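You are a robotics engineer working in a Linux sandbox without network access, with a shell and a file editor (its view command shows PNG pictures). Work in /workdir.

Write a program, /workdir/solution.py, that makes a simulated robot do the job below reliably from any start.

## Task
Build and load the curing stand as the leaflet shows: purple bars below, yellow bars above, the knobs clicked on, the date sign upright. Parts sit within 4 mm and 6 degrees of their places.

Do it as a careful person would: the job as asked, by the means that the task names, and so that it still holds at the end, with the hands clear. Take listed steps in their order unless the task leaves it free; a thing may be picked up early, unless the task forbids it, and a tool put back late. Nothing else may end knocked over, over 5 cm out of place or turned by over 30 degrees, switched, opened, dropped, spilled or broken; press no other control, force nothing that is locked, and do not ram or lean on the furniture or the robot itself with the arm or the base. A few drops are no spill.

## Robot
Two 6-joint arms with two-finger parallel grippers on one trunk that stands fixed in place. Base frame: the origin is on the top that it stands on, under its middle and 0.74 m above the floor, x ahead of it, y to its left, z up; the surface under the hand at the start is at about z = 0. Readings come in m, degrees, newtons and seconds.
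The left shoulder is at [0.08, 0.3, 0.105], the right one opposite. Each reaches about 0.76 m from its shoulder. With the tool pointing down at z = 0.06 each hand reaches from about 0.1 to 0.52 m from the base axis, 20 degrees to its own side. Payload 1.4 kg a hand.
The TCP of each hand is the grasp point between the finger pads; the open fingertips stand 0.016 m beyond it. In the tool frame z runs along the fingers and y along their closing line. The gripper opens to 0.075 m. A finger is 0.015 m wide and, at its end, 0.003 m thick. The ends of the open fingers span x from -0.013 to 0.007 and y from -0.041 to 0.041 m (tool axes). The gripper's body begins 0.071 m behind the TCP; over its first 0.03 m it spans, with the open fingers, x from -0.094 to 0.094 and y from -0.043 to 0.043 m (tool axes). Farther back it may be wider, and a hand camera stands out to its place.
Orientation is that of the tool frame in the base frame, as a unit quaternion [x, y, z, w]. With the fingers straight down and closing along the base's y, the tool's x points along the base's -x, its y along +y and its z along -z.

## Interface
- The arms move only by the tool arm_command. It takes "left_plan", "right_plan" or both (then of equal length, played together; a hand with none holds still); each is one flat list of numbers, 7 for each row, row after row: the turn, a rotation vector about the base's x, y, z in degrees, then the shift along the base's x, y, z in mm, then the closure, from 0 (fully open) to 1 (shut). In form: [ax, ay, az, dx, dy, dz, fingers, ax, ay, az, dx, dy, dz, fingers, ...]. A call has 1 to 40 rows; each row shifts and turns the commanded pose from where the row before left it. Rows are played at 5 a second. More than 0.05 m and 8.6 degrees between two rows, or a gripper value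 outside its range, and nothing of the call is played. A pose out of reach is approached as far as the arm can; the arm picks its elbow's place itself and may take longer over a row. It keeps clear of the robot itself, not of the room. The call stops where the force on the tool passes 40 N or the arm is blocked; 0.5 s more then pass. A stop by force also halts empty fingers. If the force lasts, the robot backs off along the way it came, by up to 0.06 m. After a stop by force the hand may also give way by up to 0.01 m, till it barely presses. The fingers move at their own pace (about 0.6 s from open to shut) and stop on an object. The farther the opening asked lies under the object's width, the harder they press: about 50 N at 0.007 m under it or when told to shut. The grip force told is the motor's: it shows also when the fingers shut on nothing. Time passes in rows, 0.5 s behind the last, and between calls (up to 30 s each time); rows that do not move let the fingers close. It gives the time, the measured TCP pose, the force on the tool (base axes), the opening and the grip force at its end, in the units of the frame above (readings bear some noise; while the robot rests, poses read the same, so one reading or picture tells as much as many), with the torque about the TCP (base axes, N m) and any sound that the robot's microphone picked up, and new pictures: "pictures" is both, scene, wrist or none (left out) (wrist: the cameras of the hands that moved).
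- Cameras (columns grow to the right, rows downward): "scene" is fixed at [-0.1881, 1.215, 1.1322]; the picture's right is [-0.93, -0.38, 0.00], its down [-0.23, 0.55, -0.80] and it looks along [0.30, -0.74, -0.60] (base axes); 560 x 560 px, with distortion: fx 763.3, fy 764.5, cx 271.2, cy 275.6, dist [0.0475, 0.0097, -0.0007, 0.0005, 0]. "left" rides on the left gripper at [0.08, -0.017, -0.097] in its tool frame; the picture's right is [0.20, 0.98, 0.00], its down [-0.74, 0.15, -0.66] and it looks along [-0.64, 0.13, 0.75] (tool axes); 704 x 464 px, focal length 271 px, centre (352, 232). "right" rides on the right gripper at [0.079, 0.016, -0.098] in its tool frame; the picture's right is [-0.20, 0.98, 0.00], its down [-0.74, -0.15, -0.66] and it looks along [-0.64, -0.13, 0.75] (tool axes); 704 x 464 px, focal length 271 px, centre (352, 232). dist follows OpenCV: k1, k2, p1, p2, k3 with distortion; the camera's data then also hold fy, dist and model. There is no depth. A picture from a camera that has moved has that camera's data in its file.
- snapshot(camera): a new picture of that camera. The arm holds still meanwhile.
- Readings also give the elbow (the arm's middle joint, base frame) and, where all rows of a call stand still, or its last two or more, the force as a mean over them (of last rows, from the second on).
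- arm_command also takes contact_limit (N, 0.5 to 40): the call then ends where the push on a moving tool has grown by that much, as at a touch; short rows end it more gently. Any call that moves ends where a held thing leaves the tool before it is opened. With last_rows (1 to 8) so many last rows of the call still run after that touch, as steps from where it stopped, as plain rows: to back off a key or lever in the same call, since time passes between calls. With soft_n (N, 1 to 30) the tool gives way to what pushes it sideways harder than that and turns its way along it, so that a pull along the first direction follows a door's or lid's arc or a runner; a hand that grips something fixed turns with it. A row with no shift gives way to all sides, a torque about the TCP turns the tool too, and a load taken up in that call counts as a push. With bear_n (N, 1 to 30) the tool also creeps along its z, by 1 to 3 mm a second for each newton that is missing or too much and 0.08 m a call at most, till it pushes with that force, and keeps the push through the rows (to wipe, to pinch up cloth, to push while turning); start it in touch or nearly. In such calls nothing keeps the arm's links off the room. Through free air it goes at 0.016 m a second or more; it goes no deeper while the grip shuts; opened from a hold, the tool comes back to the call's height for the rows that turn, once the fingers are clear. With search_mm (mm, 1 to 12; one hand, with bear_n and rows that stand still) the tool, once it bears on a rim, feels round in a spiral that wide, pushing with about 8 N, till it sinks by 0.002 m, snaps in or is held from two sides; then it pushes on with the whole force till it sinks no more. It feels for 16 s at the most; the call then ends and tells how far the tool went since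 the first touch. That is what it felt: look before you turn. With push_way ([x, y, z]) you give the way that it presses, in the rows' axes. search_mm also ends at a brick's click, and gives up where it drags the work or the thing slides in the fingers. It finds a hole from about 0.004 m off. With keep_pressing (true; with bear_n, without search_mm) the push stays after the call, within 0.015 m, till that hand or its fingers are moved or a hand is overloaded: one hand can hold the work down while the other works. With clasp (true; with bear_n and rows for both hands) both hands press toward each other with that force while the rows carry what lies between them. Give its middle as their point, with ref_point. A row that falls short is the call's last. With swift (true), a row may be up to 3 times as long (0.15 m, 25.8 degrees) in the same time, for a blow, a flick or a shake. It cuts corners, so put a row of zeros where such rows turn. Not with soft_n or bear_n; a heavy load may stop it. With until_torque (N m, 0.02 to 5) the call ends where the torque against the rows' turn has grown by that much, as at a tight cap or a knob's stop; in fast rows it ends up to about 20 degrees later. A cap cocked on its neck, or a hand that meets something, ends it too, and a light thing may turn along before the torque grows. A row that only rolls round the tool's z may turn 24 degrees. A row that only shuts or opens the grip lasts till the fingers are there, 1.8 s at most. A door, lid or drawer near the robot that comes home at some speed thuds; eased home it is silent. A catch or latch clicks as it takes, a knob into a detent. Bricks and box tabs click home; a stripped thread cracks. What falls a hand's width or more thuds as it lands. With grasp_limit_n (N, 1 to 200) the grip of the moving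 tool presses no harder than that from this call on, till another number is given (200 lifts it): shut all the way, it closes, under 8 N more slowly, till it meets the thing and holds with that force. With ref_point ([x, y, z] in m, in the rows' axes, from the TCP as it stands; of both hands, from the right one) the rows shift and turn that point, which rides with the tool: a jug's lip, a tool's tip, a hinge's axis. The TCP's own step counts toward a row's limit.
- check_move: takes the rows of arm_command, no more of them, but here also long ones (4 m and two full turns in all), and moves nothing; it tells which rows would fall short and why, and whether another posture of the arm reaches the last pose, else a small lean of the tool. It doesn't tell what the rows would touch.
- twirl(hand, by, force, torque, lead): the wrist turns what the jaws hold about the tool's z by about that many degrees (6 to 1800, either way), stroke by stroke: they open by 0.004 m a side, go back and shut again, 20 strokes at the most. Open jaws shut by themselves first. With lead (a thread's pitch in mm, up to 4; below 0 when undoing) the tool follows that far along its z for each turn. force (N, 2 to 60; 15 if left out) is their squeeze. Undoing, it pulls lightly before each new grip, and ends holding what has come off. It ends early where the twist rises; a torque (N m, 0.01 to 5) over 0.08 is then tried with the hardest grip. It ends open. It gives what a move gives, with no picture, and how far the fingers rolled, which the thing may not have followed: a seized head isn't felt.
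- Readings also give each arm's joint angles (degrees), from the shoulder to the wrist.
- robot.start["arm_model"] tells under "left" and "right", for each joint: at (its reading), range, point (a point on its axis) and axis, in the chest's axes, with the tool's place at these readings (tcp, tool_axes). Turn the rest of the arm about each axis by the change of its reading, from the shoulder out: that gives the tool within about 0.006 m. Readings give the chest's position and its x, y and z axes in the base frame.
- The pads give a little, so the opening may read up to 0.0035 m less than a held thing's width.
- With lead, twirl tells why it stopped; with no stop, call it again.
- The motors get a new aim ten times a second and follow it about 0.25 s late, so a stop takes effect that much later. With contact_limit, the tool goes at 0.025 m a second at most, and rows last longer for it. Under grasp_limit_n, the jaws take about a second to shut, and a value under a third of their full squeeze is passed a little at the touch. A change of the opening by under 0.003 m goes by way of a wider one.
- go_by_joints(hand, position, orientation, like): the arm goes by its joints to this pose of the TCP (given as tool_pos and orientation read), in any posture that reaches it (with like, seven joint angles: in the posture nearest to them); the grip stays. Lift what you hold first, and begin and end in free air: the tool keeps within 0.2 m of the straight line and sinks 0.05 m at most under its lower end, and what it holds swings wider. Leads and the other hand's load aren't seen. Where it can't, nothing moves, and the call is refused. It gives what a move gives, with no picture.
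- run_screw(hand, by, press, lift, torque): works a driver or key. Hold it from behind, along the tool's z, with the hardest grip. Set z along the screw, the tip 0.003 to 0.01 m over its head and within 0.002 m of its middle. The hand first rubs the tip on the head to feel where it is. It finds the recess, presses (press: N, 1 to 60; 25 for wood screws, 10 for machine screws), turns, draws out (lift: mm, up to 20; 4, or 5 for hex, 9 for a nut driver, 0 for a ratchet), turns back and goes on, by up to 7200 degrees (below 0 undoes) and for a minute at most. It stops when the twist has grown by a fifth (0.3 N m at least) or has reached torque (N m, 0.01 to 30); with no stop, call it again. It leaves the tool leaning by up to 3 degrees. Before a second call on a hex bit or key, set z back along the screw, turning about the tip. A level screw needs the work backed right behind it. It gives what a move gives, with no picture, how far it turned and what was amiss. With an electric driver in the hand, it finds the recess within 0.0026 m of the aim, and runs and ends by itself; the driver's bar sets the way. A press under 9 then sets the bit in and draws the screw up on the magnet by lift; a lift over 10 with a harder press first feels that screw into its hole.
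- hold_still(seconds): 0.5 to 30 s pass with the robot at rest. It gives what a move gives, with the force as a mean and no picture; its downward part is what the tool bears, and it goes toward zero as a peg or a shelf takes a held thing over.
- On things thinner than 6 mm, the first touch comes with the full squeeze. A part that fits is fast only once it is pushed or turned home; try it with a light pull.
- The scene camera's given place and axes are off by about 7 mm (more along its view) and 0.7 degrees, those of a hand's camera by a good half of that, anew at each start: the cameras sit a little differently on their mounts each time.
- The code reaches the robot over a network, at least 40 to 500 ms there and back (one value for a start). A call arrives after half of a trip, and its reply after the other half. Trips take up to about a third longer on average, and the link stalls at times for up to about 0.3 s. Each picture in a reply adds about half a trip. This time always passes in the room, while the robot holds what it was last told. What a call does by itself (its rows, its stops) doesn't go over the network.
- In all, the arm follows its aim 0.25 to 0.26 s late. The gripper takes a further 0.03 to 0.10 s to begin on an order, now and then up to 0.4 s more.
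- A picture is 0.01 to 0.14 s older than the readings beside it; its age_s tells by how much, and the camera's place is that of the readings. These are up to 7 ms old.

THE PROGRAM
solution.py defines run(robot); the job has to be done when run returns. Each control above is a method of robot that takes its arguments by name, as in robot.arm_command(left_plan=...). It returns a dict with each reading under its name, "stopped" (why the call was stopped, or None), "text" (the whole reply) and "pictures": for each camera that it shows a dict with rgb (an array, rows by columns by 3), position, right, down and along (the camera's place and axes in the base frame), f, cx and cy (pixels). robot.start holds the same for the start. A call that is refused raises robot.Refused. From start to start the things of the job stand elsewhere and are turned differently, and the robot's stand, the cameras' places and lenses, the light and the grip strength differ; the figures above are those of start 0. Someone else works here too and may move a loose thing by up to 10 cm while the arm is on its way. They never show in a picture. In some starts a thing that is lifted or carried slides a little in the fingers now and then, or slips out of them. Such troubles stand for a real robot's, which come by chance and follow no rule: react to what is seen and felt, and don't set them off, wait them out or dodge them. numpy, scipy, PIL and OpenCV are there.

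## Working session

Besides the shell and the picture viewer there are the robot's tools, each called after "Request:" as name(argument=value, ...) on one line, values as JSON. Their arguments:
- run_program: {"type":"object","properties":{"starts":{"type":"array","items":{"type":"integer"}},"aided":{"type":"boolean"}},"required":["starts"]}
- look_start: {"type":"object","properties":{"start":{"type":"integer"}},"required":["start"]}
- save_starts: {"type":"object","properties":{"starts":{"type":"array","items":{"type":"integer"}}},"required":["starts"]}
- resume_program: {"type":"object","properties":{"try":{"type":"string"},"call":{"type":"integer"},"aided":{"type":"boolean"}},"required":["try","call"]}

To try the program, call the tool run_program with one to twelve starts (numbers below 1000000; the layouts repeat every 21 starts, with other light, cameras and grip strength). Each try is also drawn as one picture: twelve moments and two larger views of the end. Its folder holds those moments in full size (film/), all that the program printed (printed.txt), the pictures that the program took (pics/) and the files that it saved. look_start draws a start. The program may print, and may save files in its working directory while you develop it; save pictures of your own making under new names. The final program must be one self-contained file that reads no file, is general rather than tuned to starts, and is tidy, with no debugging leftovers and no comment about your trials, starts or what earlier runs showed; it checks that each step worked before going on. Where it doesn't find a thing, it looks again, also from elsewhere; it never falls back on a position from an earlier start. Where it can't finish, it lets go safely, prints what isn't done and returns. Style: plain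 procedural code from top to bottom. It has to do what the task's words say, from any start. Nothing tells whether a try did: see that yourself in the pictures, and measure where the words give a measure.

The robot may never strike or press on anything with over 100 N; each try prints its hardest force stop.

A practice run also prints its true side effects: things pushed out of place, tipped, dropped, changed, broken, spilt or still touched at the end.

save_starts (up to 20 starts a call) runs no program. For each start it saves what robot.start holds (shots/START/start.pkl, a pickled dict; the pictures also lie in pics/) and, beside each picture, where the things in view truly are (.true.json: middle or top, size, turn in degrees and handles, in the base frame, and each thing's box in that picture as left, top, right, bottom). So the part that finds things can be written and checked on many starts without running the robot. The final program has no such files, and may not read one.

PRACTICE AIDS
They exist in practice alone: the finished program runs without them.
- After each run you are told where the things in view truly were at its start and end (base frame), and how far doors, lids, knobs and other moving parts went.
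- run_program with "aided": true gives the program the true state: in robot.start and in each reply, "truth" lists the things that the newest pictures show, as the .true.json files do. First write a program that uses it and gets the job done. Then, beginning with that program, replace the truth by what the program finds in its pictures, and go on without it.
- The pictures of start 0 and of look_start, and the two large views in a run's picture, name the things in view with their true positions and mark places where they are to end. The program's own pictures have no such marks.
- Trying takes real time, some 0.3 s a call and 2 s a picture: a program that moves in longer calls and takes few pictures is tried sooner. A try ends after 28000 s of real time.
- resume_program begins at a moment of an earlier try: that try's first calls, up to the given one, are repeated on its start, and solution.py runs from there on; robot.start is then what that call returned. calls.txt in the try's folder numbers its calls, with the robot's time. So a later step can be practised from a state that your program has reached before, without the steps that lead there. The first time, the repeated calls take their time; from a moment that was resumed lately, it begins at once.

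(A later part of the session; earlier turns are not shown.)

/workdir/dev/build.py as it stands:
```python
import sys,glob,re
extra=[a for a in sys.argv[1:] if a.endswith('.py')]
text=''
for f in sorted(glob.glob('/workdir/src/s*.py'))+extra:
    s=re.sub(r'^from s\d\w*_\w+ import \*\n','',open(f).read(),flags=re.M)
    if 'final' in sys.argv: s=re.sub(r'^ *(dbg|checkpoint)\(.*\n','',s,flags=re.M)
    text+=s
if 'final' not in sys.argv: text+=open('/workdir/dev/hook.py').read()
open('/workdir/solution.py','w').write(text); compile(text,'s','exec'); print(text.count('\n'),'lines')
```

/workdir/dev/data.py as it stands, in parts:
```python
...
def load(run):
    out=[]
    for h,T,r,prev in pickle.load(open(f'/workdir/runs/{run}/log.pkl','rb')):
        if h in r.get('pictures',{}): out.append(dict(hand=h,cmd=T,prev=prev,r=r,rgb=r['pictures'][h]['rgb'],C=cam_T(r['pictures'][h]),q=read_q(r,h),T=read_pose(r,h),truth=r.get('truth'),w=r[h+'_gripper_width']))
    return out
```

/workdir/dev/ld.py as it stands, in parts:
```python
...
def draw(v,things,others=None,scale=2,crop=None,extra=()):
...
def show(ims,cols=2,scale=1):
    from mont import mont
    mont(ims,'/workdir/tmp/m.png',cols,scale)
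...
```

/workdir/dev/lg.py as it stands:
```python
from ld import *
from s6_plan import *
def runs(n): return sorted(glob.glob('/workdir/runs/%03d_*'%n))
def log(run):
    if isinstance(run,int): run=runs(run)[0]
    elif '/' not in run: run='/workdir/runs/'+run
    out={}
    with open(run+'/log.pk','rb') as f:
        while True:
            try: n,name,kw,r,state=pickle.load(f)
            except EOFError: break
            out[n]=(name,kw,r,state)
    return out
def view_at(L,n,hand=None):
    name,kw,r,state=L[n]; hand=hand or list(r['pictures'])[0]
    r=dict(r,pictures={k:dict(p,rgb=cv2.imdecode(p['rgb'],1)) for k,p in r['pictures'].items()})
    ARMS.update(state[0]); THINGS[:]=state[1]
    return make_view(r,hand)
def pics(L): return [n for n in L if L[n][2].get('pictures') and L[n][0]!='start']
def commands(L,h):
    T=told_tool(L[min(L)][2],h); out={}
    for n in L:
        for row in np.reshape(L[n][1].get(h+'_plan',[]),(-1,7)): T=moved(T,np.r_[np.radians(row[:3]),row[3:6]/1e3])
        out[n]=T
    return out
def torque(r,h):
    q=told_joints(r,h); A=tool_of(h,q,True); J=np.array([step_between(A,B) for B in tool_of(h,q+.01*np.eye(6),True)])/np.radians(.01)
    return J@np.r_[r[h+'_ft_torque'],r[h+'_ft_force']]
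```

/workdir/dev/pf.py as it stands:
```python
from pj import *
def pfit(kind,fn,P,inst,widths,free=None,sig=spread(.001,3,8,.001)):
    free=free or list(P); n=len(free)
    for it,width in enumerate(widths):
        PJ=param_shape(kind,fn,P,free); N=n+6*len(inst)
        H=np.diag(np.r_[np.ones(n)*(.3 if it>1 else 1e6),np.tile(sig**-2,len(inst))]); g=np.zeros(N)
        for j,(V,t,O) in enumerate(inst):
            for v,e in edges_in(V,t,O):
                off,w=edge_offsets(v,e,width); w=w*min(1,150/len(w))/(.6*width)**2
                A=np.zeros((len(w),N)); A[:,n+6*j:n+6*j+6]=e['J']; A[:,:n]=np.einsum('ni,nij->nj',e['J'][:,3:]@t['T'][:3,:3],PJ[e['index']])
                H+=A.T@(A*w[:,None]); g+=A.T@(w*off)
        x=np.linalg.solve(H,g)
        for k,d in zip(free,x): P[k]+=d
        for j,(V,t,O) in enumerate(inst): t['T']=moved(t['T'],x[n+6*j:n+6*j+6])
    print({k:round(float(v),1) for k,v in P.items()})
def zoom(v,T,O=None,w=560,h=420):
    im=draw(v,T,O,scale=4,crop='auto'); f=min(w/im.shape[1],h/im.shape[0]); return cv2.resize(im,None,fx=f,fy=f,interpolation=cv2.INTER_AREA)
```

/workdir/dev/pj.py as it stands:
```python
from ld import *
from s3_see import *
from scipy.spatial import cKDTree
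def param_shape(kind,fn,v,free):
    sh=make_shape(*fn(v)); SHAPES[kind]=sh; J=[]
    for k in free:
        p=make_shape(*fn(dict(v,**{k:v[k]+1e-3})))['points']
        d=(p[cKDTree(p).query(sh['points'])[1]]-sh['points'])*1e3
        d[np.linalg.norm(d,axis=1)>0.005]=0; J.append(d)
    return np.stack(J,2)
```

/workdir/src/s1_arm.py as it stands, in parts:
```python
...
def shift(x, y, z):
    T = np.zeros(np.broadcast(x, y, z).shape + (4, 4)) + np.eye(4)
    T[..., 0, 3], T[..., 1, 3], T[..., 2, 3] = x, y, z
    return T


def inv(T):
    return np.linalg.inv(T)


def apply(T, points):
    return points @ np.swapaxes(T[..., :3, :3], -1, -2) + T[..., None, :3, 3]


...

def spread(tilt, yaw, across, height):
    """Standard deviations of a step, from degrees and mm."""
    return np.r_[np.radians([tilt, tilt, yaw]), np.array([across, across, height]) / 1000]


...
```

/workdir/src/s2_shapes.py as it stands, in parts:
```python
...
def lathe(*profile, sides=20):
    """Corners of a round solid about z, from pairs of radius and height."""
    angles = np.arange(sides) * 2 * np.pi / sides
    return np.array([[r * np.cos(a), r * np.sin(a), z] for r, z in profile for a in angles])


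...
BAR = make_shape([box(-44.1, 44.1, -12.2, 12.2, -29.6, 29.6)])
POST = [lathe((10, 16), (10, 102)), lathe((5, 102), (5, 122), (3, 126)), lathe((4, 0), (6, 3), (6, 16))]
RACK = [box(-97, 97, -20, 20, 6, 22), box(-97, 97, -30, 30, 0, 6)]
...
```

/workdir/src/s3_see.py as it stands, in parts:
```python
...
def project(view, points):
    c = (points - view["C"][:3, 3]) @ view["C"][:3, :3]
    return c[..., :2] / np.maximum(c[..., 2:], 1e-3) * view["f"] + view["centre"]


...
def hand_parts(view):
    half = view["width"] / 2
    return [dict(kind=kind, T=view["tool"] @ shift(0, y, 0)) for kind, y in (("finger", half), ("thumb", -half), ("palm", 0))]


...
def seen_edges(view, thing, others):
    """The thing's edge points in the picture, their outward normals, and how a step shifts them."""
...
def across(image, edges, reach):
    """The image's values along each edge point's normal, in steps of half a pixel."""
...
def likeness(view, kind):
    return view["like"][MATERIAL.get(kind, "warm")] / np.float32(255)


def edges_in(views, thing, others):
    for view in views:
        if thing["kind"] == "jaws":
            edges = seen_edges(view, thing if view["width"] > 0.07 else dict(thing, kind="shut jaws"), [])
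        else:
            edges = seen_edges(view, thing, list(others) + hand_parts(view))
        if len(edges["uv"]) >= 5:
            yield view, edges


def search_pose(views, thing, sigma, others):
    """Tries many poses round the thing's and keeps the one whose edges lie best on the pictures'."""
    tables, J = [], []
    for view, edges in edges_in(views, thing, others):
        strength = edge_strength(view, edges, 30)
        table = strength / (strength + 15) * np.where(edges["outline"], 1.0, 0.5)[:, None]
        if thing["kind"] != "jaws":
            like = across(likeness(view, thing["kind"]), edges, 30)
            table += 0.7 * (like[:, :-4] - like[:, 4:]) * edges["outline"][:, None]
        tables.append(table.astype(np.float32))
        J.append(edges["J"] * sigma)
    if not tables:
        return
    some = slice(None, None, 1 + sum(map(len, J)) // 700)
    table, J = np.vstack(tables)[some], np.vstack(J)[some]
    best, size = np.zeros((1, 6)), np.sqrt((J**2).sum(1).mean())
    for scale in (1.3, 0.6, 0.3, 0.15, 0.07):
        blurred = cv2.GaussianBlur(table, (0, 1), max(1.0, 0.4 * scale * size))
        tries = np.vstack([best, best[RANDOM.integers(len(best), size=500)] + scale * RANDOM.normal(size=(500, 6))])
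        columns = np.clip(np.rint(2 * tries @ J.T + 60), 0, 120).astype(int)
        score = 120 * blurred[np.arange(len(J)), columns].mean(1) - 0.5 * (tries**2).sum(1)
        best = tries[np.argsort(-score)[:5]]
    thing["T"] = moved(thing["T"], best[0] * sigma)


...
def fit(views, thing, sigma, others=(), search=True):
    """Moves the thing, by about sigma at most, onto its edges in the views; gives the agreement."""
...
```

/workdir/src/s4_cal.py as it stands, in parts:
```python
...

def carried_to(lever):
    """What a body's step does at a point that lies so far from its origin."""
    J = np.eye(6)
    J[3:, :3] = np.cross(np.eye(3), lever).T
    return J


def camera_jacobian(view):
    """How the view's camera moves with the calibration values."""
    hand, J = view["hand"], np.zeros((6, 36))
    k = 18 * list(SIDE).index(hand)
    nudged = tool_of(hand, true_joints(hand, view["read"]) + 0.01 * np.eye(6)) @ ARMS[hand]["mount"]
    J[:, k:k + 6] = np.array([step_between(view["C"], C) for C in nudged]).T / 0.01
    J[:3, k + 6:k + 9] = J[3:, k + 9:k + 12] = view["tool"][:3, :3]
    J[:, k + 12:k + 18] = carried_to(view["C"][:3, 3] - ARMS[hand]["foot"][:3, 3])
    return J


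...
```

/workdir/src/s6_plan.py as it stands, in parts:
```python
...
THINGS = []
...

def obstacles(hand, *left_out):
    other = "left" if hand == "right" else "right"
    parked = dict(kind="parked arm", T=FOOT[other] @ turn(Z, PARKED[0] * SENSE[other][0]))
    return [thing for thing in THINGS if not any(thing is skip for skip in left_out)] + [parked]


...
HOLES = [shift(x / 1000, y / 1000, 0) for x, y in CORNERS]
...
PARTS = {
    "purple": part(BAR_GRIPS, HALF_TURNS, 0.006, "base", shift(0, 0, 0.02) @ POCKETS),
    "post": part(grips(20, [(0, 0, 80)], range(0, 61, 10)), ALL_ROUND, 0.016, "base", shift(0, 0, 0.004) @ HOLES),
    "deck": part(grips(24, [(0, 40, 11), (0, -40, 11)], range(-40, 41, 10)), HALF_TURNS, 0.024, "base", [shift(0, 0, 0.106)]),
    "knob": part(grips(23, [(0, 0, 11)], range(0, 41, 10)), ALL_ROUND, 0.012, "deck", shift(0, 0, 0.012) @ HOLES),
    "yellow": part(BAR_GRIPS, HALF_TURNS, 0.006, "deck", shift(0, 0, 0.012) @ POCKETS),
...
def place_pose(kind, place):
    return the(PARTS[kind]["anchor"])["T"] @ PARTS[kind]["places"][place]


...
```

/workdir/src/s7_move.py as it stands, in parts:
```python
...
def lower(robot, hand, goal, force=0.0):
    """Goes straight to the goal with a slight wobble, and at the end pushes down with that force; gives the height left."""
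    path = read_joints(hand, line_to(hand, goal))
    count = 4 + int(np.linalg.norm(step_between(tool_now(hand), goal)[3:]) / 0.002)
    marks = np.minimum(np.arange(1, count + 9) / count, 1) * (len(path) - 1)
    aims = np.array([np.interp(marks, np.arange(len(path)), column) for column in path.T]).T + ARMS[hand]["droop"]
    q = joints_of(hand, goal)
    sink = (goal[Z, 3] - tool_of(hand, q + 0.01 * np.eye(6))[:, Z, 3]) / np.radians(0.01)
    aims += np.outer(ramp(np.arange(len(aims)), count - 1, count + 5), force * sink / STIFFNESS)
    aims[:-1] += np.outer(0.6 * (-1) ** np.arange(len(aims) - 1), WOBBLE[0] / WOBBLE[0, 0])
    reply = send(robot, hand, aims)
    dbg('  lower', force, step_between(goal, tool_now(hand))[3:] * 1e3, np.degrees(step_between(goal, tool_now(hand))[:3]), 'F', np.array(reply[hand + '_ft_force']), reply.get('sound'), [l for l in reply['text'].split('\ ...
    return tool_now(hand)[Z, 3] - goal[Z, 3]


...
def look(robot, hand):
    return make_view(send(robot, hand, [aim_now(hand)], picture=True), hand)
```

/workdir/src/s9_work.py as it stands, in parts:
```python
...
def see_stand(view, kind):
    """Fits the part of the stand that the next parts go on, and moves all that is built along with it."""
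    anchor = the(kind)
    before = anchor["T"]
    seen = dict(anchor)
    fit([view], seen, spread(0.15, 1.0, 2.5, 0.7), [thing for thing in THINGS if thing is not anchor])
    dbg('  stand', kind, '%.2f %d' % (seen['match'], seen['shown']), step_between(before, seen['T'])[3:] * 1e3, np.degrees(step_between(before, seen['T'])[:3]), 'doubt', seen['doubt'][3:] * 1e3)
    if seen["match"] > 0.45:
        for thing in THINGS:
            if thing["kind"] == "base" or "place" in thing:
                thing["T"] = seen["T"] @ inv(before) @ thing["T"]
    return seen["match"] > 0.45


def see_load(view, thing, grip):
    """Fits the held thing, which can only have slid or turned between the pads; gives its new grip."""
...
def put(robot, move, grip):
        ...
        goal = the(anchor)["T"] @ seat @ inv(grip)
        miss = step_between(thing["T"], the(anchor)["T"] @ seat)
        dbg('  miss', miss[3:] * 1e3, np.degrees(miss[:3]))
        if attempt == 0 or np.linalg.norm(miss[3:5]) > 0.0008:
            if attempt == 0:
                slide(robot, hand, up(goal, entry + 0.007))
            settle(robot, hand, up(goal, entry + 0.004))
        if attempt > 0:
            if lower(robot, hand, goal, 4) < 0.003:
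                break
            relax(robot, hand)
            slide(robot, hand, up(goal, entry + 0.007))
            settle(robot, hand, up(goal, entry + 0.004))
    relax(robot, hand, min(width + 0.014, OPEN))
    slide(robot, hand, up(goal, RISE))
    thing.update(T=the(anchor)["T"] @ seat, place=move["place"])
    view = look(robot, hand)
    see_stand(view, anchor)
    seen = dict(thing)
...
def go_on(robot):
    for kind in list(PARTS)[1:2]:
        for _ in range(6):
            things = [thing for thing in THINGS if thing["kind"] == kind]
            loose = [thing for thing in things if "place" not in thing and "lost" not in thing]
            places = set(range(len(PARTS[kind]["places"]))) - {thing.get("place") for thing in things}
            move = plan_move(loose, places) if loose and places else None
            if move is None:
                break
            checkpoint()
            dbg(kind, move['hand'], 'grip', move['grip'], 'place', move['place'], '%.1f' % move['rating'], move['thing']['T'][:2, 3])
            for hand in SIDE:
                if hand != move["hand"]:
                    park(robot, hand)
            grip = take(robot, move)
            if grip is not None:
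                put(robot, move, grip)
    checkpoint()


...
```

View /workdir/tmp/m.png

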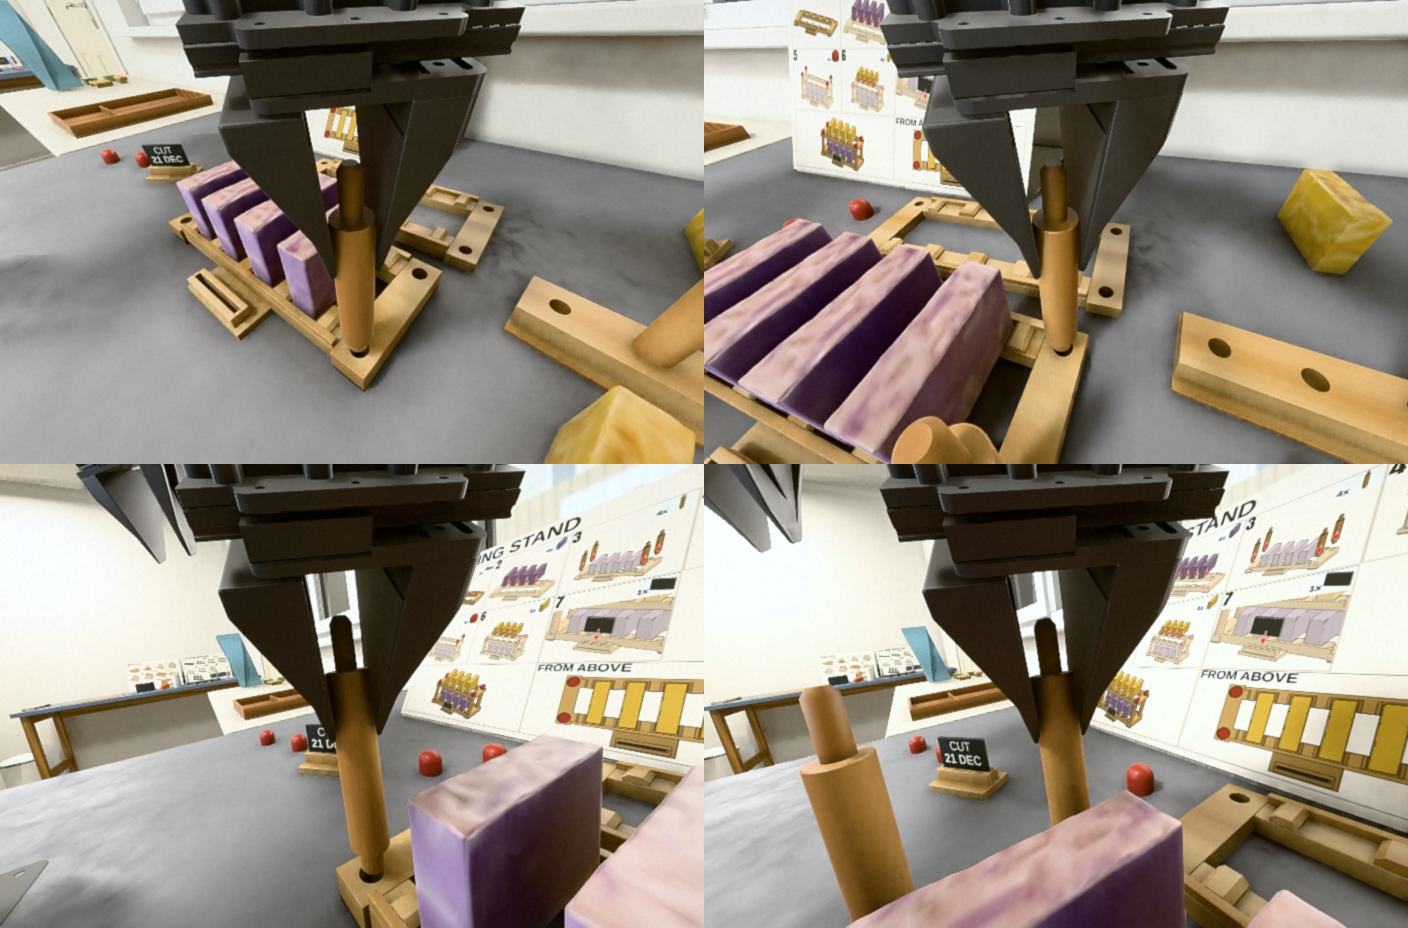

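```bash
cd /workdir/dev; cat > u2.py <<'E'
from lg import *
from pf import *
L=log(10)
P=pics(L)
inst=[]
for n in (142,147,154,171,177,198,202,214,226,243):
    nxt=[m for m in P if m>n][0]
    v=view_at(L,n)
    t=dict(L[nxt][3][1][-1]) if 'place' not in L[nxt][3][1][-1] else None
    if t is None:
        t=dict(THINGS[-1]); prev=[m for m in P if m<n][-1]
        vp=view_at(L,prev); v=view_at(L,n); t['T']=v['tool']@inv(vp['tool'])@t['T']
    O=[o for o in THINGS[:-1]]
    print(n, fit([v],t,spread(1,.01,1,1),O,search=False))
    inst.append(([v],t,O))
for n in (135,161,188,233,159,186,231,258):
    v=view_at(L,n)
    ps=[t for t in THINGS if t['kind']=='post']; t=dict(min(ps,key=lambda t:np.linalg.norm(t['T'][:2,3]-v['tool'][:2,3])))
    O=[o for o in THINGS if np.linalg.norm(o['T'][:3,3]-t['T'][:3,3])>1e-6]
    print(n,fit([v],t,spread(.3,.01,3,2),O),t['T'][:3,3]*1e3)
    inst.append(([v],t,O))
def fn(p): return ([lathe((p['r'],p['a']),(p['r'],p['b'])),lathe((p['rt'],p['b']),(p['rt'],p['c']),(p['re'],p['d'])),lathe((p['r0'],p['z0']),(p['rb'],p['z1']),(p['rb'],p['a']))],)
Pm=dict(r=10,a=14.5,b=102,rt=5,c=122,re=3,d=126,r0=4,z0=0,rb=6,z1=3)
pfit('post',fn,Pm,inst,[2,2,2,1.5,1.5,1,1,1,.8,.8,.8],free=['a','b','rt','c','re','d','r0','z0','rb','z1'],sig=spread(.5,.01,2,1))
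for V,t,O in inst[10:]: print(t['T'][:3,3]*1e3)
ims=[]
for k in (0,5,6):
    v,t=inst[k][0][0],inst[k][1]
    uv=project(v,t['T'][:3,3][None])[0]
    ims.append(draw(v,[t],scale=8,crop=np.r_[uv-[25,25],uv+[25,35]]))
for k in (1,6,14):
    v,t=inst[k][0][0],inst[k][1]
    uv=project(v,apply(t['T'],np.array([[0,0,.116]])))[0]
    ims.append(draw(v,[t],scale=5,crop=np.r_[uv-[40,45],uv+[40,45]]))
show(ims,3)
E
python u2.py
```

```text
142 0.8946073448927863
147 0.9033259646404305
154 0.9028237437027212
171 0.8445007794667729
177 0.8888457958528164
198 0.9308859435772981
202 0.9445495303366144
214 0.9316178223935259
226 0.9371509094321163
243 0.9435829339921875
135 0.9458799794471894 [ 378.33 -126.2     7.06]
161 0.9669277959388528 [ 372.03 -177.61    6.81]
188 0.8553317900849136 [ 363.31 -278.28    4.66]
233 0.8286903014121367 [ 366.51 -230.53    3.64]
159 0.9621807819285629 [264.09 -32.26   7.6 ]
186 0.9388591398367245 [345.36 -32.35   7.29]
231 0.9250564274078004 [264.41 211.57   7.42]
258 0.9420490272065423 [345.69 212.83   7.01]
{'r': 10.0, 'a': 15.7, 'b': 102.2, 'rt': 4.9, 'c': 123.0, 're': 3.0, 'd': 126.2, 'r0': 4.9, 'z0': 1.6, 'rb': 5.9, 'z1': 3.1}
[ 378.46 -125.92    7.19]
[ 372.28 -177.38    7.3 ]
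[ 363.67 -278.34    5.76]
[ 367.93 -230.65    3.93]
[264.21 -32.21   7.73]
[345.41 -32.38   7.53]
[264.24 211.23   7.24]
[345.7  213.11   6.44]Traceback (most recent call last):
  File "/workdir/dev/u2.py", line 30, in <module>
    ims.append(draw(v,[t],scale=8,crop=np.r_[uv-[25,25],uv+[25,35]]))
               ~~~~^^^^^^^^^^^^^^^^^^^^^^^^^^^^^^^^^^^^^^^^^^^^^^^^^
  File "/workdir/dev/ld.py", line 20, in draw
    if crop=='auto':
       ^^^^^^^^^^^^
ValueError: The truth value of an array with more than one element is ambiguous. Use a.any() or a.all()
```

View /workdir/tmp/m.png

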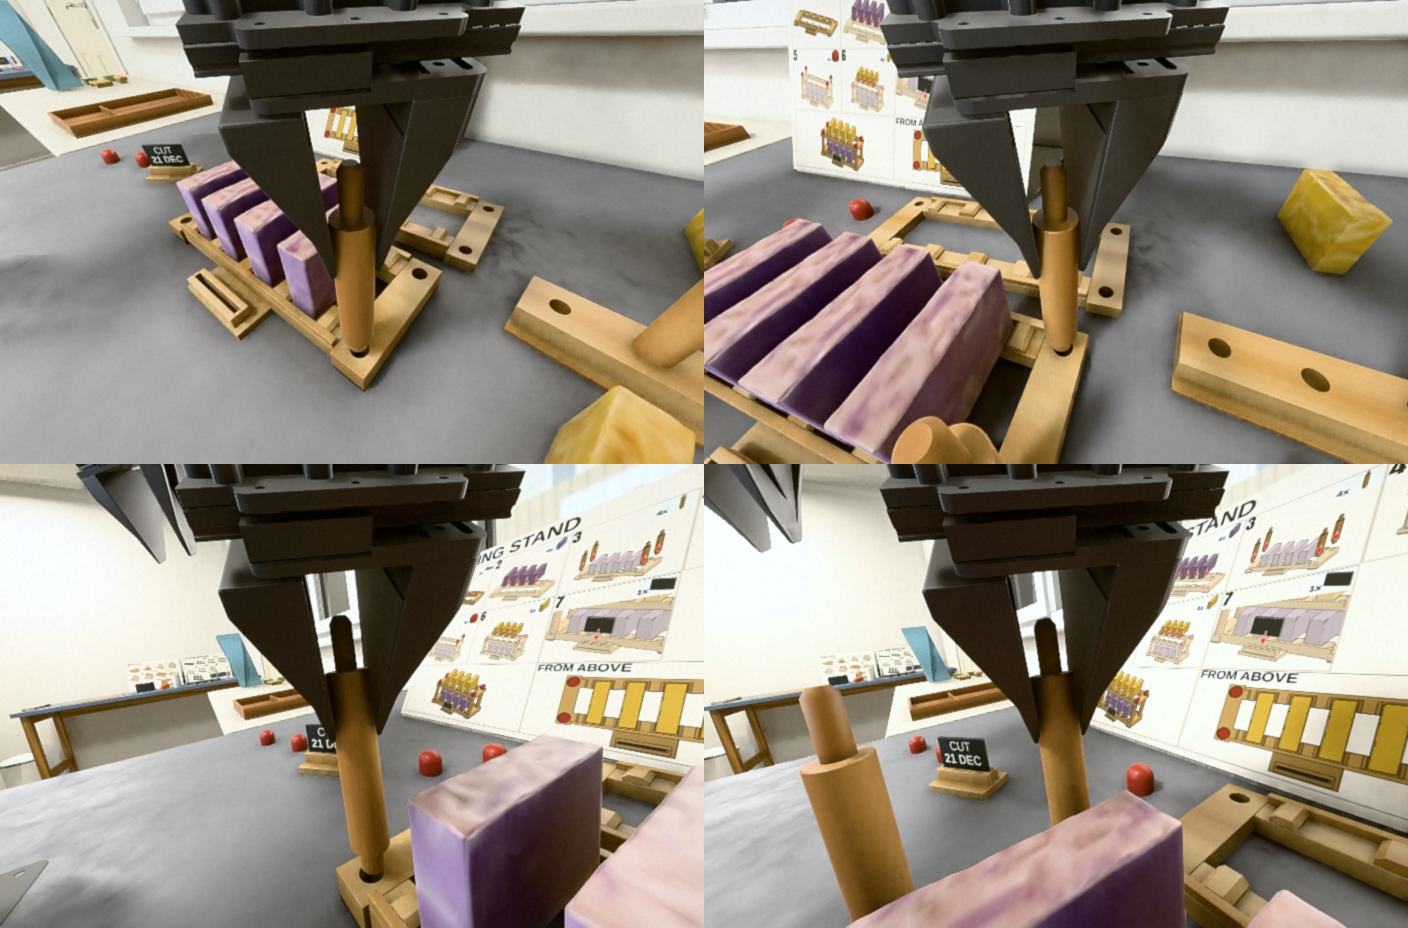

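```bash
cd /workdir/dev; sed -i "s/if crop=='auto':/if isinstance(crop,str):/" ld.py; python u2.py | tail -9 | head -1; python - <<'E'
import json,glob
seen={}
for f in glob.glob('/workdir/shots/*/pics/*.true.json'):
    for t in json.load(open(f))['things']:
        seen.setdefault(t['name'],t)
for k,t in seen.items(): print({a:b for a,b in t.items() if a!='box'})
E
```

```text
{'r': 10.0, 'a': 15.7, 'b': 102.2, 'rt': 4.9, 'c': 123.0, 're': 3.0, 'd': 126.2, 'r0': 4.9, 'z0': 1.6, 'rb': 5.9, 'z1': 3.1}
{'name': 'curing stand base', 'centre': [0.169, 0.027, 0.013], 'size': [0.272, 0.139, 0.026], 'yaw': -102.0, 'tilt': 0, 'foot_top_z': [0.0, 0.026]}
{'name': 'slatted deck', 'centre': [0.455, 0.03, 0.009], 'size': [0.272, 0.11, 0.018], 'yaw': -90.0, 'tilt': 0, 'foot_top_z': [0.0, 0.018]}
{'name': 'corner post', 'centre': [0.394, -0.154, 0.069], 'size': [0.02, 0.02, 0.126], 'yaw': -93.0, 'tilt': 0, 'foot_top_z': [0.006, 0.132]}
{'name': 'new lavender soap bar', 'centre': [0.319, 0.217, 0.03], 'size': [0.089, 0.025, 0.06], 'yaw': 8.0, 'tilt': 0, 'foot_top_z': [0.0, 0.06]}
{'name': 'new calendula soap bar', 'centre': [0.582, -0.138, 0.03], 'size': [0.089, 0.025, 0.06], 'yaw': 150.0, 'tilt': 0, 'foot_top_z': [0.0, 0.06]}
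{'name': 'date sign', 'centre': [0.317, 0.418, 0.031], 'size': [0.06, 0.004, 0.045], 'yaw': -107.0, 'tilt': 0, 'foot_top_z': [0.008, 0.053]}
{'name': 'post knob', 'centre': [0.591, 0.004, 0.011], 'size': [0.023, 0.023, 0.022], 'yaw': 113.0, 'tilt': 0, 'foot_top_z': [0.0, 0.023]}
```

View /workdir/tmp/m.png

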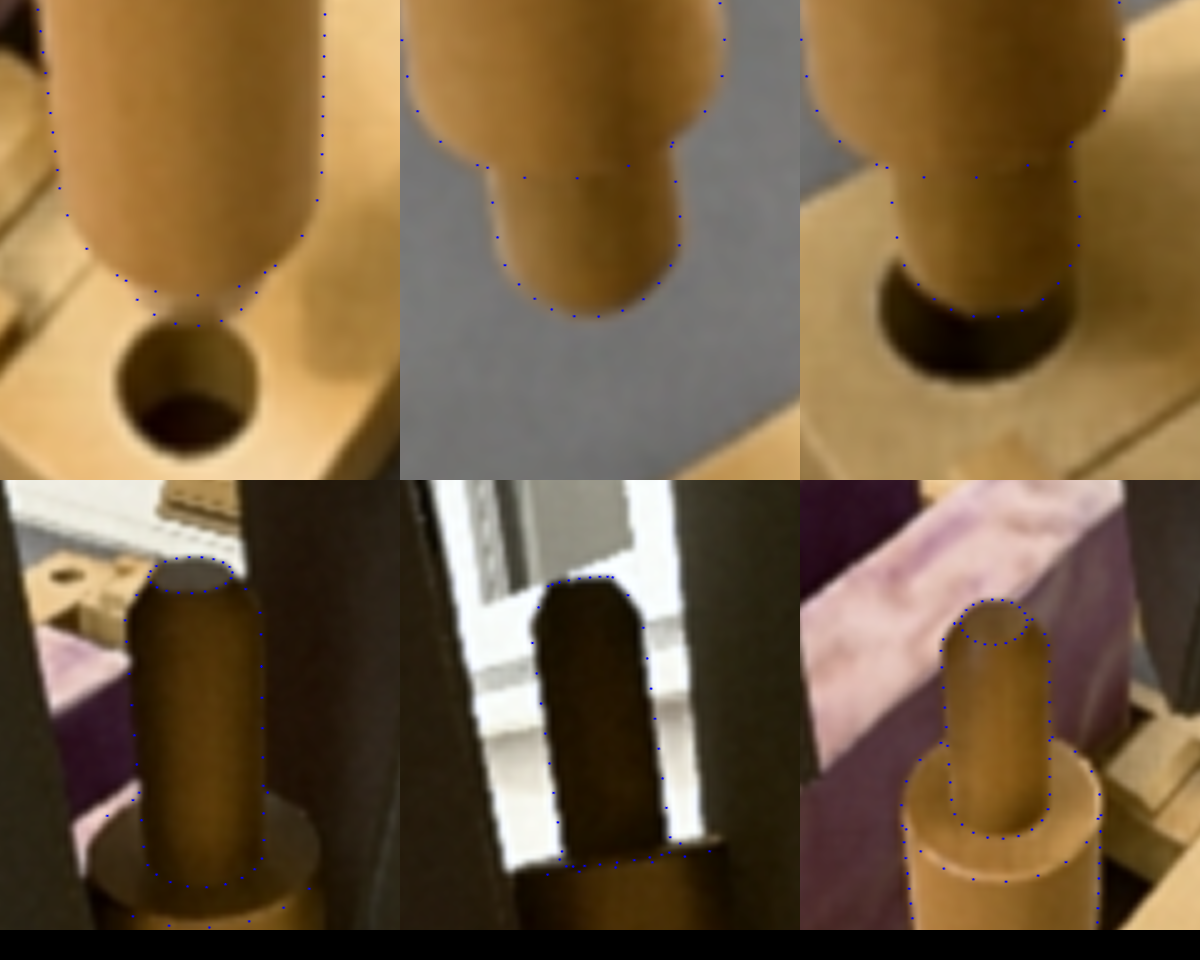

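```bash
cd /workdir; python - <<'E'
import re
def sub(f,a,b,n=1):
    s=open(f).read(); assert s.count(a)>=1,(f,a); open(f,'w').write(s.replace(a,b) if n==0 else s.replace(a,b,n))
sub('src/s2_shapes.py','POST = [lathe((10, 16), (10, 102)), lathe((5, 102), (5, 122), (3, 126)), lathe((4, 0), (6, 3), (6, 16))]',
 'POST = [lathe((10, 15.6), (10, 102)), lathe((4.9, 102), (4.9, 123), (3, 126)), lathe((3.9, 0), (5.9, 3), (5.9, 15.6))]')
sub('src/s6_plan.py','0.016, "base", shift(0, 0, 0.004) @ HOLES','0.014, "base", shift(0, 0, 0.006) @ HOLES')
sub('src/s6_plan.py','shift(0, 0, 0.106)','shift(0, 0, 0.108)')
# group fit
sub('src/s3_see.py','''def edges_in(views, thing, others):
    for view in views:
        if thing["kind"] == "jaws":
            edges = seen_edges(view, thing if view["width"] > 0.07 else dict(thing, kind="shut jaws"), [])
        else:
            edges = seen_edges(view, thing, list(others) + hand_parts(view))
        if len(edges["uv"]) >= 5:
            yield view, edges
''','''def edges_in(views, thing, others):
    """For each view, the seen edges of the thing and of what rides on it (kinds and poses in its frame)."""
    group = [thing] + [dict(kind=kind, T=thing["T"] @ T) for kind, T in thing.get("riders", ())]
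    for view in views:
        for member in group:
            if thing["kind"] == "jaws":
                edges = seen_edges(view, thing if view["width"] > 0.07 else dict(thing, kind="shut jaws"), [])
            else:
                edges = seen_edges(view, member, list(others) + group[1:] + group[:member is not thing] + hand_parts(view))
            if len(edges["uv"]) >= 5:
                yield view, dict(edges, kind=member["kind"], J=edges["J"] @ carried_to(member["T"][:3, 3] - thing["T"][:3, 3]))
''')
sub('src/s3_see.py','across(likeness(view, thing["kind"]), edges','across(likeness(view, edges["kind"]), edges',0)
s=open('src/s4_cal.py').read(); a=s.index('def carried_to'); b=s.index('def camera_jacobian'); fn=s[a:b]; open('src/s4_cal.py','w').write(s[:a]+s[b:])
sub('src/s1_arm.py','def spread(',fn+'def spread(')
sub('src/s9_work.py','''    seen = dict(anchor)
    fit([view], seen, spread(0.15, 1.0, 2.5, 0.7), [thing for thing in THINGS if thing is not anchor])
''','''    posts = [thing for thing in THINGS if thing["kind"] == "post" and "place" in thing and kind == "base"]
    seen = dict(anchor, riders=[("post", inv(before) @ post["T"]) for post in posts])
    fit([view], seen, spread(0.15, 1.0, 2.5, 0.7), without(anchor, *posts))
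''')
sub('src/s6_plan.py','''def obstacles(''','''def without(*left_out):
    return [thing for thing in THINGS if not any(thing is skip for skip in left_out)]


def obstacles(''')
sub('src/s6_plan.py','return [thing for thing in THINGS if not any(thing is skip for skip in left_out)] + [parked]','return without(*left_out) + [parked]')
sub('src/s9_work.py','''    for kind in list(PARTS)[1:2]:''','''    for thing in THINGS:
        if thing["kind"] == "post": thing["T"] = place_pose("post", thing["place"])
    for kind in list(PARTS)[2:4]:''')
sub('src/s9_work.py','''            if lower(robot, hand, goal, 4) < 0.003:
                break
''','''            if kind == "knob":
                for force in (2, 5, 9, 14, 20):
                    left = lower(robot, hand, goal, force)
                    if left > 0.009: break
                see_load(look(robot, hand), thing, grip)
                if left < 0.009: break
            elif lower(robot, hand, goal, 4) < 0.003:
                break
''')
sub('src/s7_move.py',"reply.get('sound'), [l for l in reply['text'].split('\\n') if 'sound' in l or 'heard' in l])","[(k, reply[k]) for k in reply if not k.startswith(('left', 'right', 'chest')) and k not in ('t', 'text', 'pictures', 'stopped')], [l for l in reply['text'].split('\\n') if not l.startswith(('left_', 'right_', 'chest', 't:'))])")
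E
echo "010_start37 258" > dev/resume.txt; cd dev; python build.py; python - <<'E'
from lg import *
L=log(10)
print(L[254][2]['text']); print(L[254][2].keys())
for n in range(243,255): print(n,L[n][2]['right_joint angles'])
E
```

```text
1233 lines
t: 850.9
left_tool_pos: [0.2255, 0.4662, 0.2783]
left_orientation: [-0.364, 0.876, 0.12, 0.294]
left_ft_force: [0.9, 0.4, -0.1]
left_ft_torque: [-0.02, 0.01, 0.0]
left_gripper_width: 0.0384
left_grip_force: 0.0
left_joint angles: [-45.4, -22.2, 0.0, 90.2, 75.0, 89.6, -0.2]
left_elbow: [0.0039, 0.2429, 0.3501]
right_tool_pos: [0.3535, 0.2208, 0.1103]
right_orientation: [-0.54, 0.758, 0.185, 0.315]
right_ft_force: [0.8, 1.9, 5.4]
right_ft_torque: [-0.05, 0.02, -0.01]
right_gripper_width: 0.0186
right_grip_force: 57.4
right_joint angles: [60.2, 48.3, 0.0, 47.3, 41.8, 86.2, -9.3]
right_elbow: [0.168, -0.1119, 0.2809]
right joints allow a turn about the tool's z of: [130.0, -110.0]
chest position: [-0.0001, 0.0, 0.1048]
chest axes: [[1.0, 0.0, 0.0001], [0.0, 1.0, 0.0], [-0.0001, 0.0, 1.0]]
dict_keys(['stopped', 'text', 't', 'left_tool_pos', 'left_orientation', 'left_ft_force', 'left_ft_torque', 'left_gripper_width', 'left_grip_force', 'left_joint angles', 'left_elbow', 'right_tool_pos', 'right_orientation', 'right_ft_force', 'right_ft_torque', 'right_gripper_width', 'right_grip_force', 'right_joint angles', 'right_elbow', "right joints allow a turn about the tool's z of", 'chest position', 'chest axes', 'pictures'])
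243 [60.1, 46.5, 0.0, 40.2, 48.6, 86.4, -9.4]
244 [60.3, 48.6, 0.0, 41.1, 47.2, 86.5, -9.4]
245 [60.6, 49.0, 0.0, 42.3, 45.9, 86.8, -9.0]
246 [60.3, 50.2, 0.0, 40.1, 47.3, 86.3, -9.2]
247 [60.3, 50.4, 0.0, 40.9, 46.6, 86.4, -9.3]
248 [60.1, 50.4, 0.0, 39.5, 48.6, 86.3, -9.3]
249 [60.1, 50.4, 0.0, 39.5, 48.6, 86.3, -9.4]
250 [60.0, 49.3, 0.0, 41.5, 46.8, 86.1, -9.4]
251 [60.2, 49.0, 0.0, 41.4, 46.9, 86.4, -9.2]
252 [60.2, 49.1, 0.0, 41.9, 46.2, 86.2, -9.4]
253 [60.2, 48.8, 0.0, 42.9, 45.6, 86.4, -9.2]
254 [60.2, 48.3, 0.0, 47.3, 41.8, 86.2, -9.3]
```

Request:
resume_program(try="010_start37", call=258)

```text
start 37: the program ran to its end; ended at 1129 s after 78 calls; force stops 0; side effects: cure knob3 is still touched; picture: runs/011_start37/film.png
truly, at the start (base frame, m): curing stand base middle [0.307, 0.086, 0.013], turned -91.0 degrees; slatted deck middle [0.456, 0.069, 0.009], turned -87.0 degrees; corner post middle [0.393, -0.132, 0.069], turned -97.0 degrees; corner post middle [0.387, -0.182, 0.069], turned -97.0 degrees; corner post middle [0.382, -0.231, 0.069], turned -97.0 degrees; corner post middle [0.376, -0.281, 0.069], turned -97.0 degrees; new lavender soap bar middle [0.139, 0.157, 0.03], turned -62.0 degrees; new lavender soap bar middle [0.267, 0.282, 0.03], turned -5.0 degrees; new lavender soap bar middle [0.459, 0.475, 0.03], turned -105.0 degrees; new lavender soap bar middle [0.147, 0.449, 0.03], turned 28.0 degrees; new calendula soap bar middle [0.272, -0.153, 0.03], turned -11.0 degrees; new calendula soap bar middle [0.12, -0.026, 0.03], turned -31.0 degrees; new calendula soap bar middle [0.552, -0.239, 0.03], turned 4.0 degrees; new calendula soap bar middle [0.166, -0.251, 0.03], turned 118.0 degrees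; date sign middle [0.341, 0.378, 0.031], turned -54.0 degrees; post knob middle [0.463, 0.258, 0.011], turned 118.0 degrees
truly, at the end (base frame, m): curing stand base middle [0.307, 0.086, 0.013], turned -91.0 degrees; slatted deck middle [0.321, 0.085, 0.117], turned -90.0 degrees; corner post middle [0.279, -0.037, 0.069], turned -88.0 degrees; corner post middle [0.361, -0.036, 0.069], turned -105.0 degrees; corner post middle [0.364, 0.208, 0.069], turned -31.0 degrees; corner post middle [0.282, 0.208, 0.069], turned -34.0 degrees; new lavender soap bar middle [0.322, 0.11, 0.05], turned -1.0 degrees; new lavender soap bar middle [0.324, 0.158, 0.05], turned 0.0 degrees; new lavender soap bar middle [0.321, 0.014, 0.05], turned 179.0 degrees; new lavender soap bar middle [0.321, 0.063, 0.05], turned -1.0 degrees; new calendula soap bar middle [0.272, -0.153, 0.03], turned -11.0 degrees; new calendula soap bar middle [0.12, -0.026, 0.03], turned -31.0 degrees; new calendula soap bar middle [0.552, -0.239, 0.03], turned 4.0 degrees; new calendula soap bar middle [0.166, -0.251, 0.03], turned 118.0 degrees; date sign middle [0.341, 0.378, 0.031], turned -54.0 degrees; post knob middle [0.463, 0.258, 0.011], turned 118.0 degrees
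bout the tool's z of: [120.0, -120.0]"]
[325]   load 0.68 20 [ 0.37 -0.53 -3.43] [-0.06 -1.12  0.01] doubt [0.44 0.16 0.48]
[325]   stand deck 0.95 329 [-1.57 -0.14 -1.26] [-0.02 -0.    0.4 ] doubt [0.1  0.05 0.15]
[325]   miss [  0.92  -4.08 -53.9 ] [ 1.68  1.1  -0.08]
[327]   settle 0 [0.5  0.23 0.48] [-0.02  0.17 -0.11] droop [ 0.16  0.21 -0.27  0.05  0.11 -0.08]
[328]   load 0.73 20 [-0.11 -0.01  0.05] [-0.04 -1.34  0.01] doubt [0.44 0.17 0.5 ]
[328]   stand deck 0.96 311 [ 0.7   0.67 -0.12] [-0.01 -0.08  0.05] doubt [0.11 0.06 0.15]
[328]   miss [  1.12   0.98 -15.57] [ 1.21  0.6  -0.05]
[331]   settle 2 [ 0.4  -0.03  0.04] [-0.13 -0.05 -0.02] droop [-0.04  0.23 -0.71  0.41 -0.02 -0.3 ]
[332]   lower 2 [-0.03 -2.09  2.74] [-0.77 -0.05 -0.28] F [-0.6  1.8  2. ] [('heard', 'snap')] ["left joints allow a turn about the tool's z of: [100.0, -130.0]", 'heard: snap']
[333]   lower 5 [-0.41 -2.28  2.44] [-0.76 -0.06 -0.28] F [ 1.8 -0.9  6. ] [] ["left joints allow a turn about the tool's z of: [110.0, -130.0]"]
[334]   lower 9 [ 0.17 -1.87  1.77] [-0.68 -0.1  -0.12] F [ 0.3 -1.7  8.5] [] ["left joints allow a turn about the tool's z of: [110.0, -130.0]"]
[335]   lower 14 [-0.22 -1.66  0.89] [-0.61 -0.01 -0.13] F [-0.3  0.4 13.6] [] ["left joints allow a turn about the tool's z of: [110.0, -130.0]"]
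REFUSED arm_command row 1 steps farther than a row can; nothing moved
Traceback (most recent call last):
  File "solution.py", line 1230, in run
    if robot.start['t'] > 1: restore(robot); go_on(robot)
                                             ~~~~~^^^^^^^
  File "solution.py", line 1188, in go_on
    put(robot, move, grip)
    ~~~^^^^^^^^^^^^^^^^^^^
  File "solution.py", line 1151, in put
    left = lower(robot, hand, goal, force)
  File "solution.py", line 981, in lower
    reply = send(robot, hand, aims)
  File "solution.py", line 917, in send
    reply = note(robot.arm_command(**{hand + "_plan": [float(value) for value in rows]}, pictures=shots, **options))
                 ~~~~~~~~~~~~~~~~~^^^^^^^^^^^^^^^^^^^^^^^^^^^^^^^^^^^^^^^^^^^^^^^^^^^^^^^^^^^^^^^^^^^^^^^^^^^^^^^^^
  File "solution.py", line 1213, in call
    try: r = getattr(s._r, name)(**kw)
             ~~~~~~~~~~~~~~~~~~~^^^^^^
Refused: row 1 steps farther than a row can; nothing moved

real 404 s, cpu 4 s
```

```bash
cd /workdir; cat runs/011_start37/printed.txt | sed 's/\["left j.*//; s/\["right j.*//' | cut -c1-150 | head -62; cd dev; python - <<'E'
from lg import *
L=log(11); print(pics(L))
show([np.clip(view_at(L,n)['image'],0,255).astype(np.uint8)[:,:,::-1] for n in pics(L)[:8]],2,.8)
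E
```

```text
[258] deck left grip 6 place 0 11.6 [0.44 0.07]
[263]   target open 64 0.94 536 [-0.63 -0.87 -0.43] [0.11 0.03 0.01] doubt [0.04 0.13 0.12]
[268]   settle 3 [ 1.64  0.69 -0.18] [ 0.14 -0.05  0.13] droop [-0.02  0.33 -0.34  0.25  0.13 -0.  ]
[269]   shut 0.0236 [-0.96 -0.6   0.15]
[270]   lower 0.0 [ 0.16  1.14 -5.82] [0.58 0.38 0.2 ] F [ 1.5 -1.4 -0.9] [] 
[273]   load 0.92 480 [ 1.41 -0.49 -0.56] [-0.09 -0.07 -0.24] doubt [0.08 0.04 0.08]
[273]   stand base 0.91 114 [4.64 1.53 0.78] [-0.06  0.06 -1.42] doubt [0.21 0.46 0.34]
[273]   miss [  5.08  -1.41 -44.69] [-0.42  0.65 -1.73]
[277]   settle 2 [-0.43 -0.05 -0.11] [ 0.02  0.06 -0.32] droop [-0.02 -0.24 -0.3   0.01 -0.12  0.26]
[278]   load 0.92 479 [ 0.09 -0.02  0.01] [-0.04  0.02  0.05] doubt [0.08 0.04 0.08]
[278]   stand base 0.78 97 [0.   0.48 0.61] [-0.04 -0.01 -0.41] doubt [0.21 0.31 0.34]
[278]   miss [ -0.46   0.66 -27.42] [-0.04  0.1  -0.69]
[279]   settle 0 [0.06 0.07 0.57] [-0.14  0.11 -0.11] droop [-0.02 -0.24 -0.3   0.01 -0.12  0.26]
[280]   lower 4 [-4.15  0.24  8.6 ] [-0.77  0.24  0.66] F [ 1.6 -1.5  8.3] [] 
[284]   settle 1 [-0.49 -0.58  0.01] [ 0.14 -0.02 -0.26] droop [-0.11  0.02 -0.37  0.14 -0.18  0.11]
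[285]   load 0.91 487 [ 0.71 -0.07 -1.51] [ 0.21  6.41 -0.14] doubt [0.08 0.04 0.09]
[285]   stand base 0.84 75 [-0.62 -0.1  -0.71] [ 0.04 -0.09 -0.05] doubt [0.32 0.35 0.49]
[285]   miss [ -0.94  -1.73 -29.46] [-6.33 -0.18 -0.29]
[288]   settle 2 [ 0.04 -0.1   0.27] [ 0.18 -0.19 -0.1 ] droop [-0.14  0.01 -0.46 -0.04 -0.52  0.01]
[289]   lower 4 [-12.96  -3.7   13.76] [-2.7   3.07  1.53] F [ 0.1  0.9 10.2] [] 
[295]   settle 3 [-0.01  0.84  0.27] [-0.07  0.15  0.25] droop [-0.19 -0.12 -0.46  0.2  -0.42 -0.13]
[296]   load 0.81 471 [-2.62 -0.14  0.02] [0.09 6.14 0.11] doubt [0.14 0.05 0.13]
[296]   stand base 0.62 66 [-0.57  0.65 -0.33] [ 0.02 -0.04  0.22] doubt [0.36 1.13 0.49]
[296]   miss [ -0.41   3.68 -29.17] [-6.09  0.22  0.5 ]
[297]   settle 0 [-0.18 -0.46 -0.1 ] [-0.11 -0.02 -0.24] droop [-0.19 -0.12 -0.46  0.2  -0.42 -0.13]
[298]   lower 4 [-5.45 -5.36 20.62] [-3.19  0.37  1.13] F [ 0.8 -0.4 11.9] [] 
[304]   settle 3 [ 1.07  0.85 -0.24] [ 0.21 -0.11  0.03] droop [ 0.1   0.14  0.01  0.11  1.1  -0.16]
[305]   load 0.91 440 [ 3.51  0.12 -2.03] [0.42 2.5  0.13] doubt [0.1  0.05 0.1 ]
[305]   stand base 0.72 76 [-3.64 -1.71 -0.19] [0.11 0.14 1.69] doubt [0.36 1.29 0.46]
[305]   miss [ -2.47  -5.11 -28.48] [-2.19 -0.35  2.08]
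[309]   settle 3 [ 0.31 -0.51  1.03] [-0.16 -0.21  0.16] droop [-0.05 -0.33 -0.19 -0.18 -0.4   0.11]
[310]   lower 4 [-1.4   1.32 -1.35] [0.   0.5  0.27] F [ 0.  -1.4  2.9] [] 
[314]   stand base 0.96 55 [-0.31  0.27 -0.12] [ 0.04  0.12 -0.08] doubt [1.27 0.74 0.34]
[314]   check 0.95 523 [-0.92  0.27 -0.92] [-0.17  0.21  0.31] doubt [0.04 0.15 0.08]
[314] knob left grip 2 place 2 10.7 [0.39 0.3 ]
[317]   target open 75 0.93 32 [0.06 0.62 0.28] [-0.01  0.01  0.12] doubt [0.32 0.1  0.35]
[320]   settle 1 [0.11 0.56 0.66] [-0.12 -0.16  0.15] droop [ 0.16  0.21 -0.27  0.05  0.11 -0.08]
[321]   shut 0.0217 [-0.01 -0.46 -0.69]
[322]   lower 0.0 [-1.03  0.42 -2.5 ] [ 0.09  0.4  -0.04] F [ 0.  -0.4 -1.1] [] 
[325]   load 0.68 20 [ 0.37 -0.53 -3.43] [-0.06 -1.12  0.01] doubt [0.44 0.16 0.48]
[325]   stand deck 0.95 329 [-1.57 -0.14 -1.26] [-0.02 -0.    0.4 ] doubt [0.1  0.05 0.15]
[325]   miss [  0.92  -4.08 -53.9 ] [ 1.68  1.1  -0.08]
[327]   settle 0 [0.5  0.23 0.48] [-0.02  0.17 -0.11] droop [ 0.16  0.21 -0.27  0.05  0.11 -0.08]
[328]   load 0.73 20 [-0.11 -0.01  0.05] [-0.04 -1.34  0.01] doubt [0.44 0.17 0.5 ]
[328]   stand deck 0.96 311 [ 0.7   0.67 -0.12] [-0.01 -0.08  0.05] doubt [0.11 0.06 0.15]
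[328]   miss [  1.12   0.98 -15.57] [ 1.21  0.6  -0.05]
[331]   settle 2 [ 0.4  -0.03  0.04] [-0.13 -0.05 -0.02] droop [-0.04  0.23 -0.71  0.41 -0.02 -0.3 ]
[332]   lower 2 [-0.03 -2.09  2.74] [-0.77 -0.05 -0.28] F [-0.6  1.8  2. ] [('heard', 'snap')] 
[333]   lower 5 [-0.41 -2.28  2.44] [-0.76 -0.06 -0.28] F [ 1.8 -0.9  6. ] [] 
[334]   lower 9 [ 0.17 -1.87  1.77] [-0.68 -0.1  -0.12] F [ 0.3 -1.7  8.5] [] 
[335]   lower 14 [-0.22 -1.66  0.89] [-0.61 -0.01 -0.13] F [-0.3  0.4 13.6] [] 
REFUSED arm_command row 1 steps farther than a row can; nothing moved
Traceback (most recent call last):
  File "solution.py", line 1230, in run
    if robot.start['t'] > 1: restore(robot); go_on(robot)
                                             ~~~~~^^^^^^^
  File "solution.py", line 1188, in go_on
    put(robot, move, grip)
    ~~~^^^^^^^^^^^^^^^^^^^
  File "solution.py", line 1151, in put
    left = lower(robot, hand, goal, force)
  File "solution.py", line 981, in lower
[263, 273, 278, 285, 296, 305, 314, 317, 325, 328]
```

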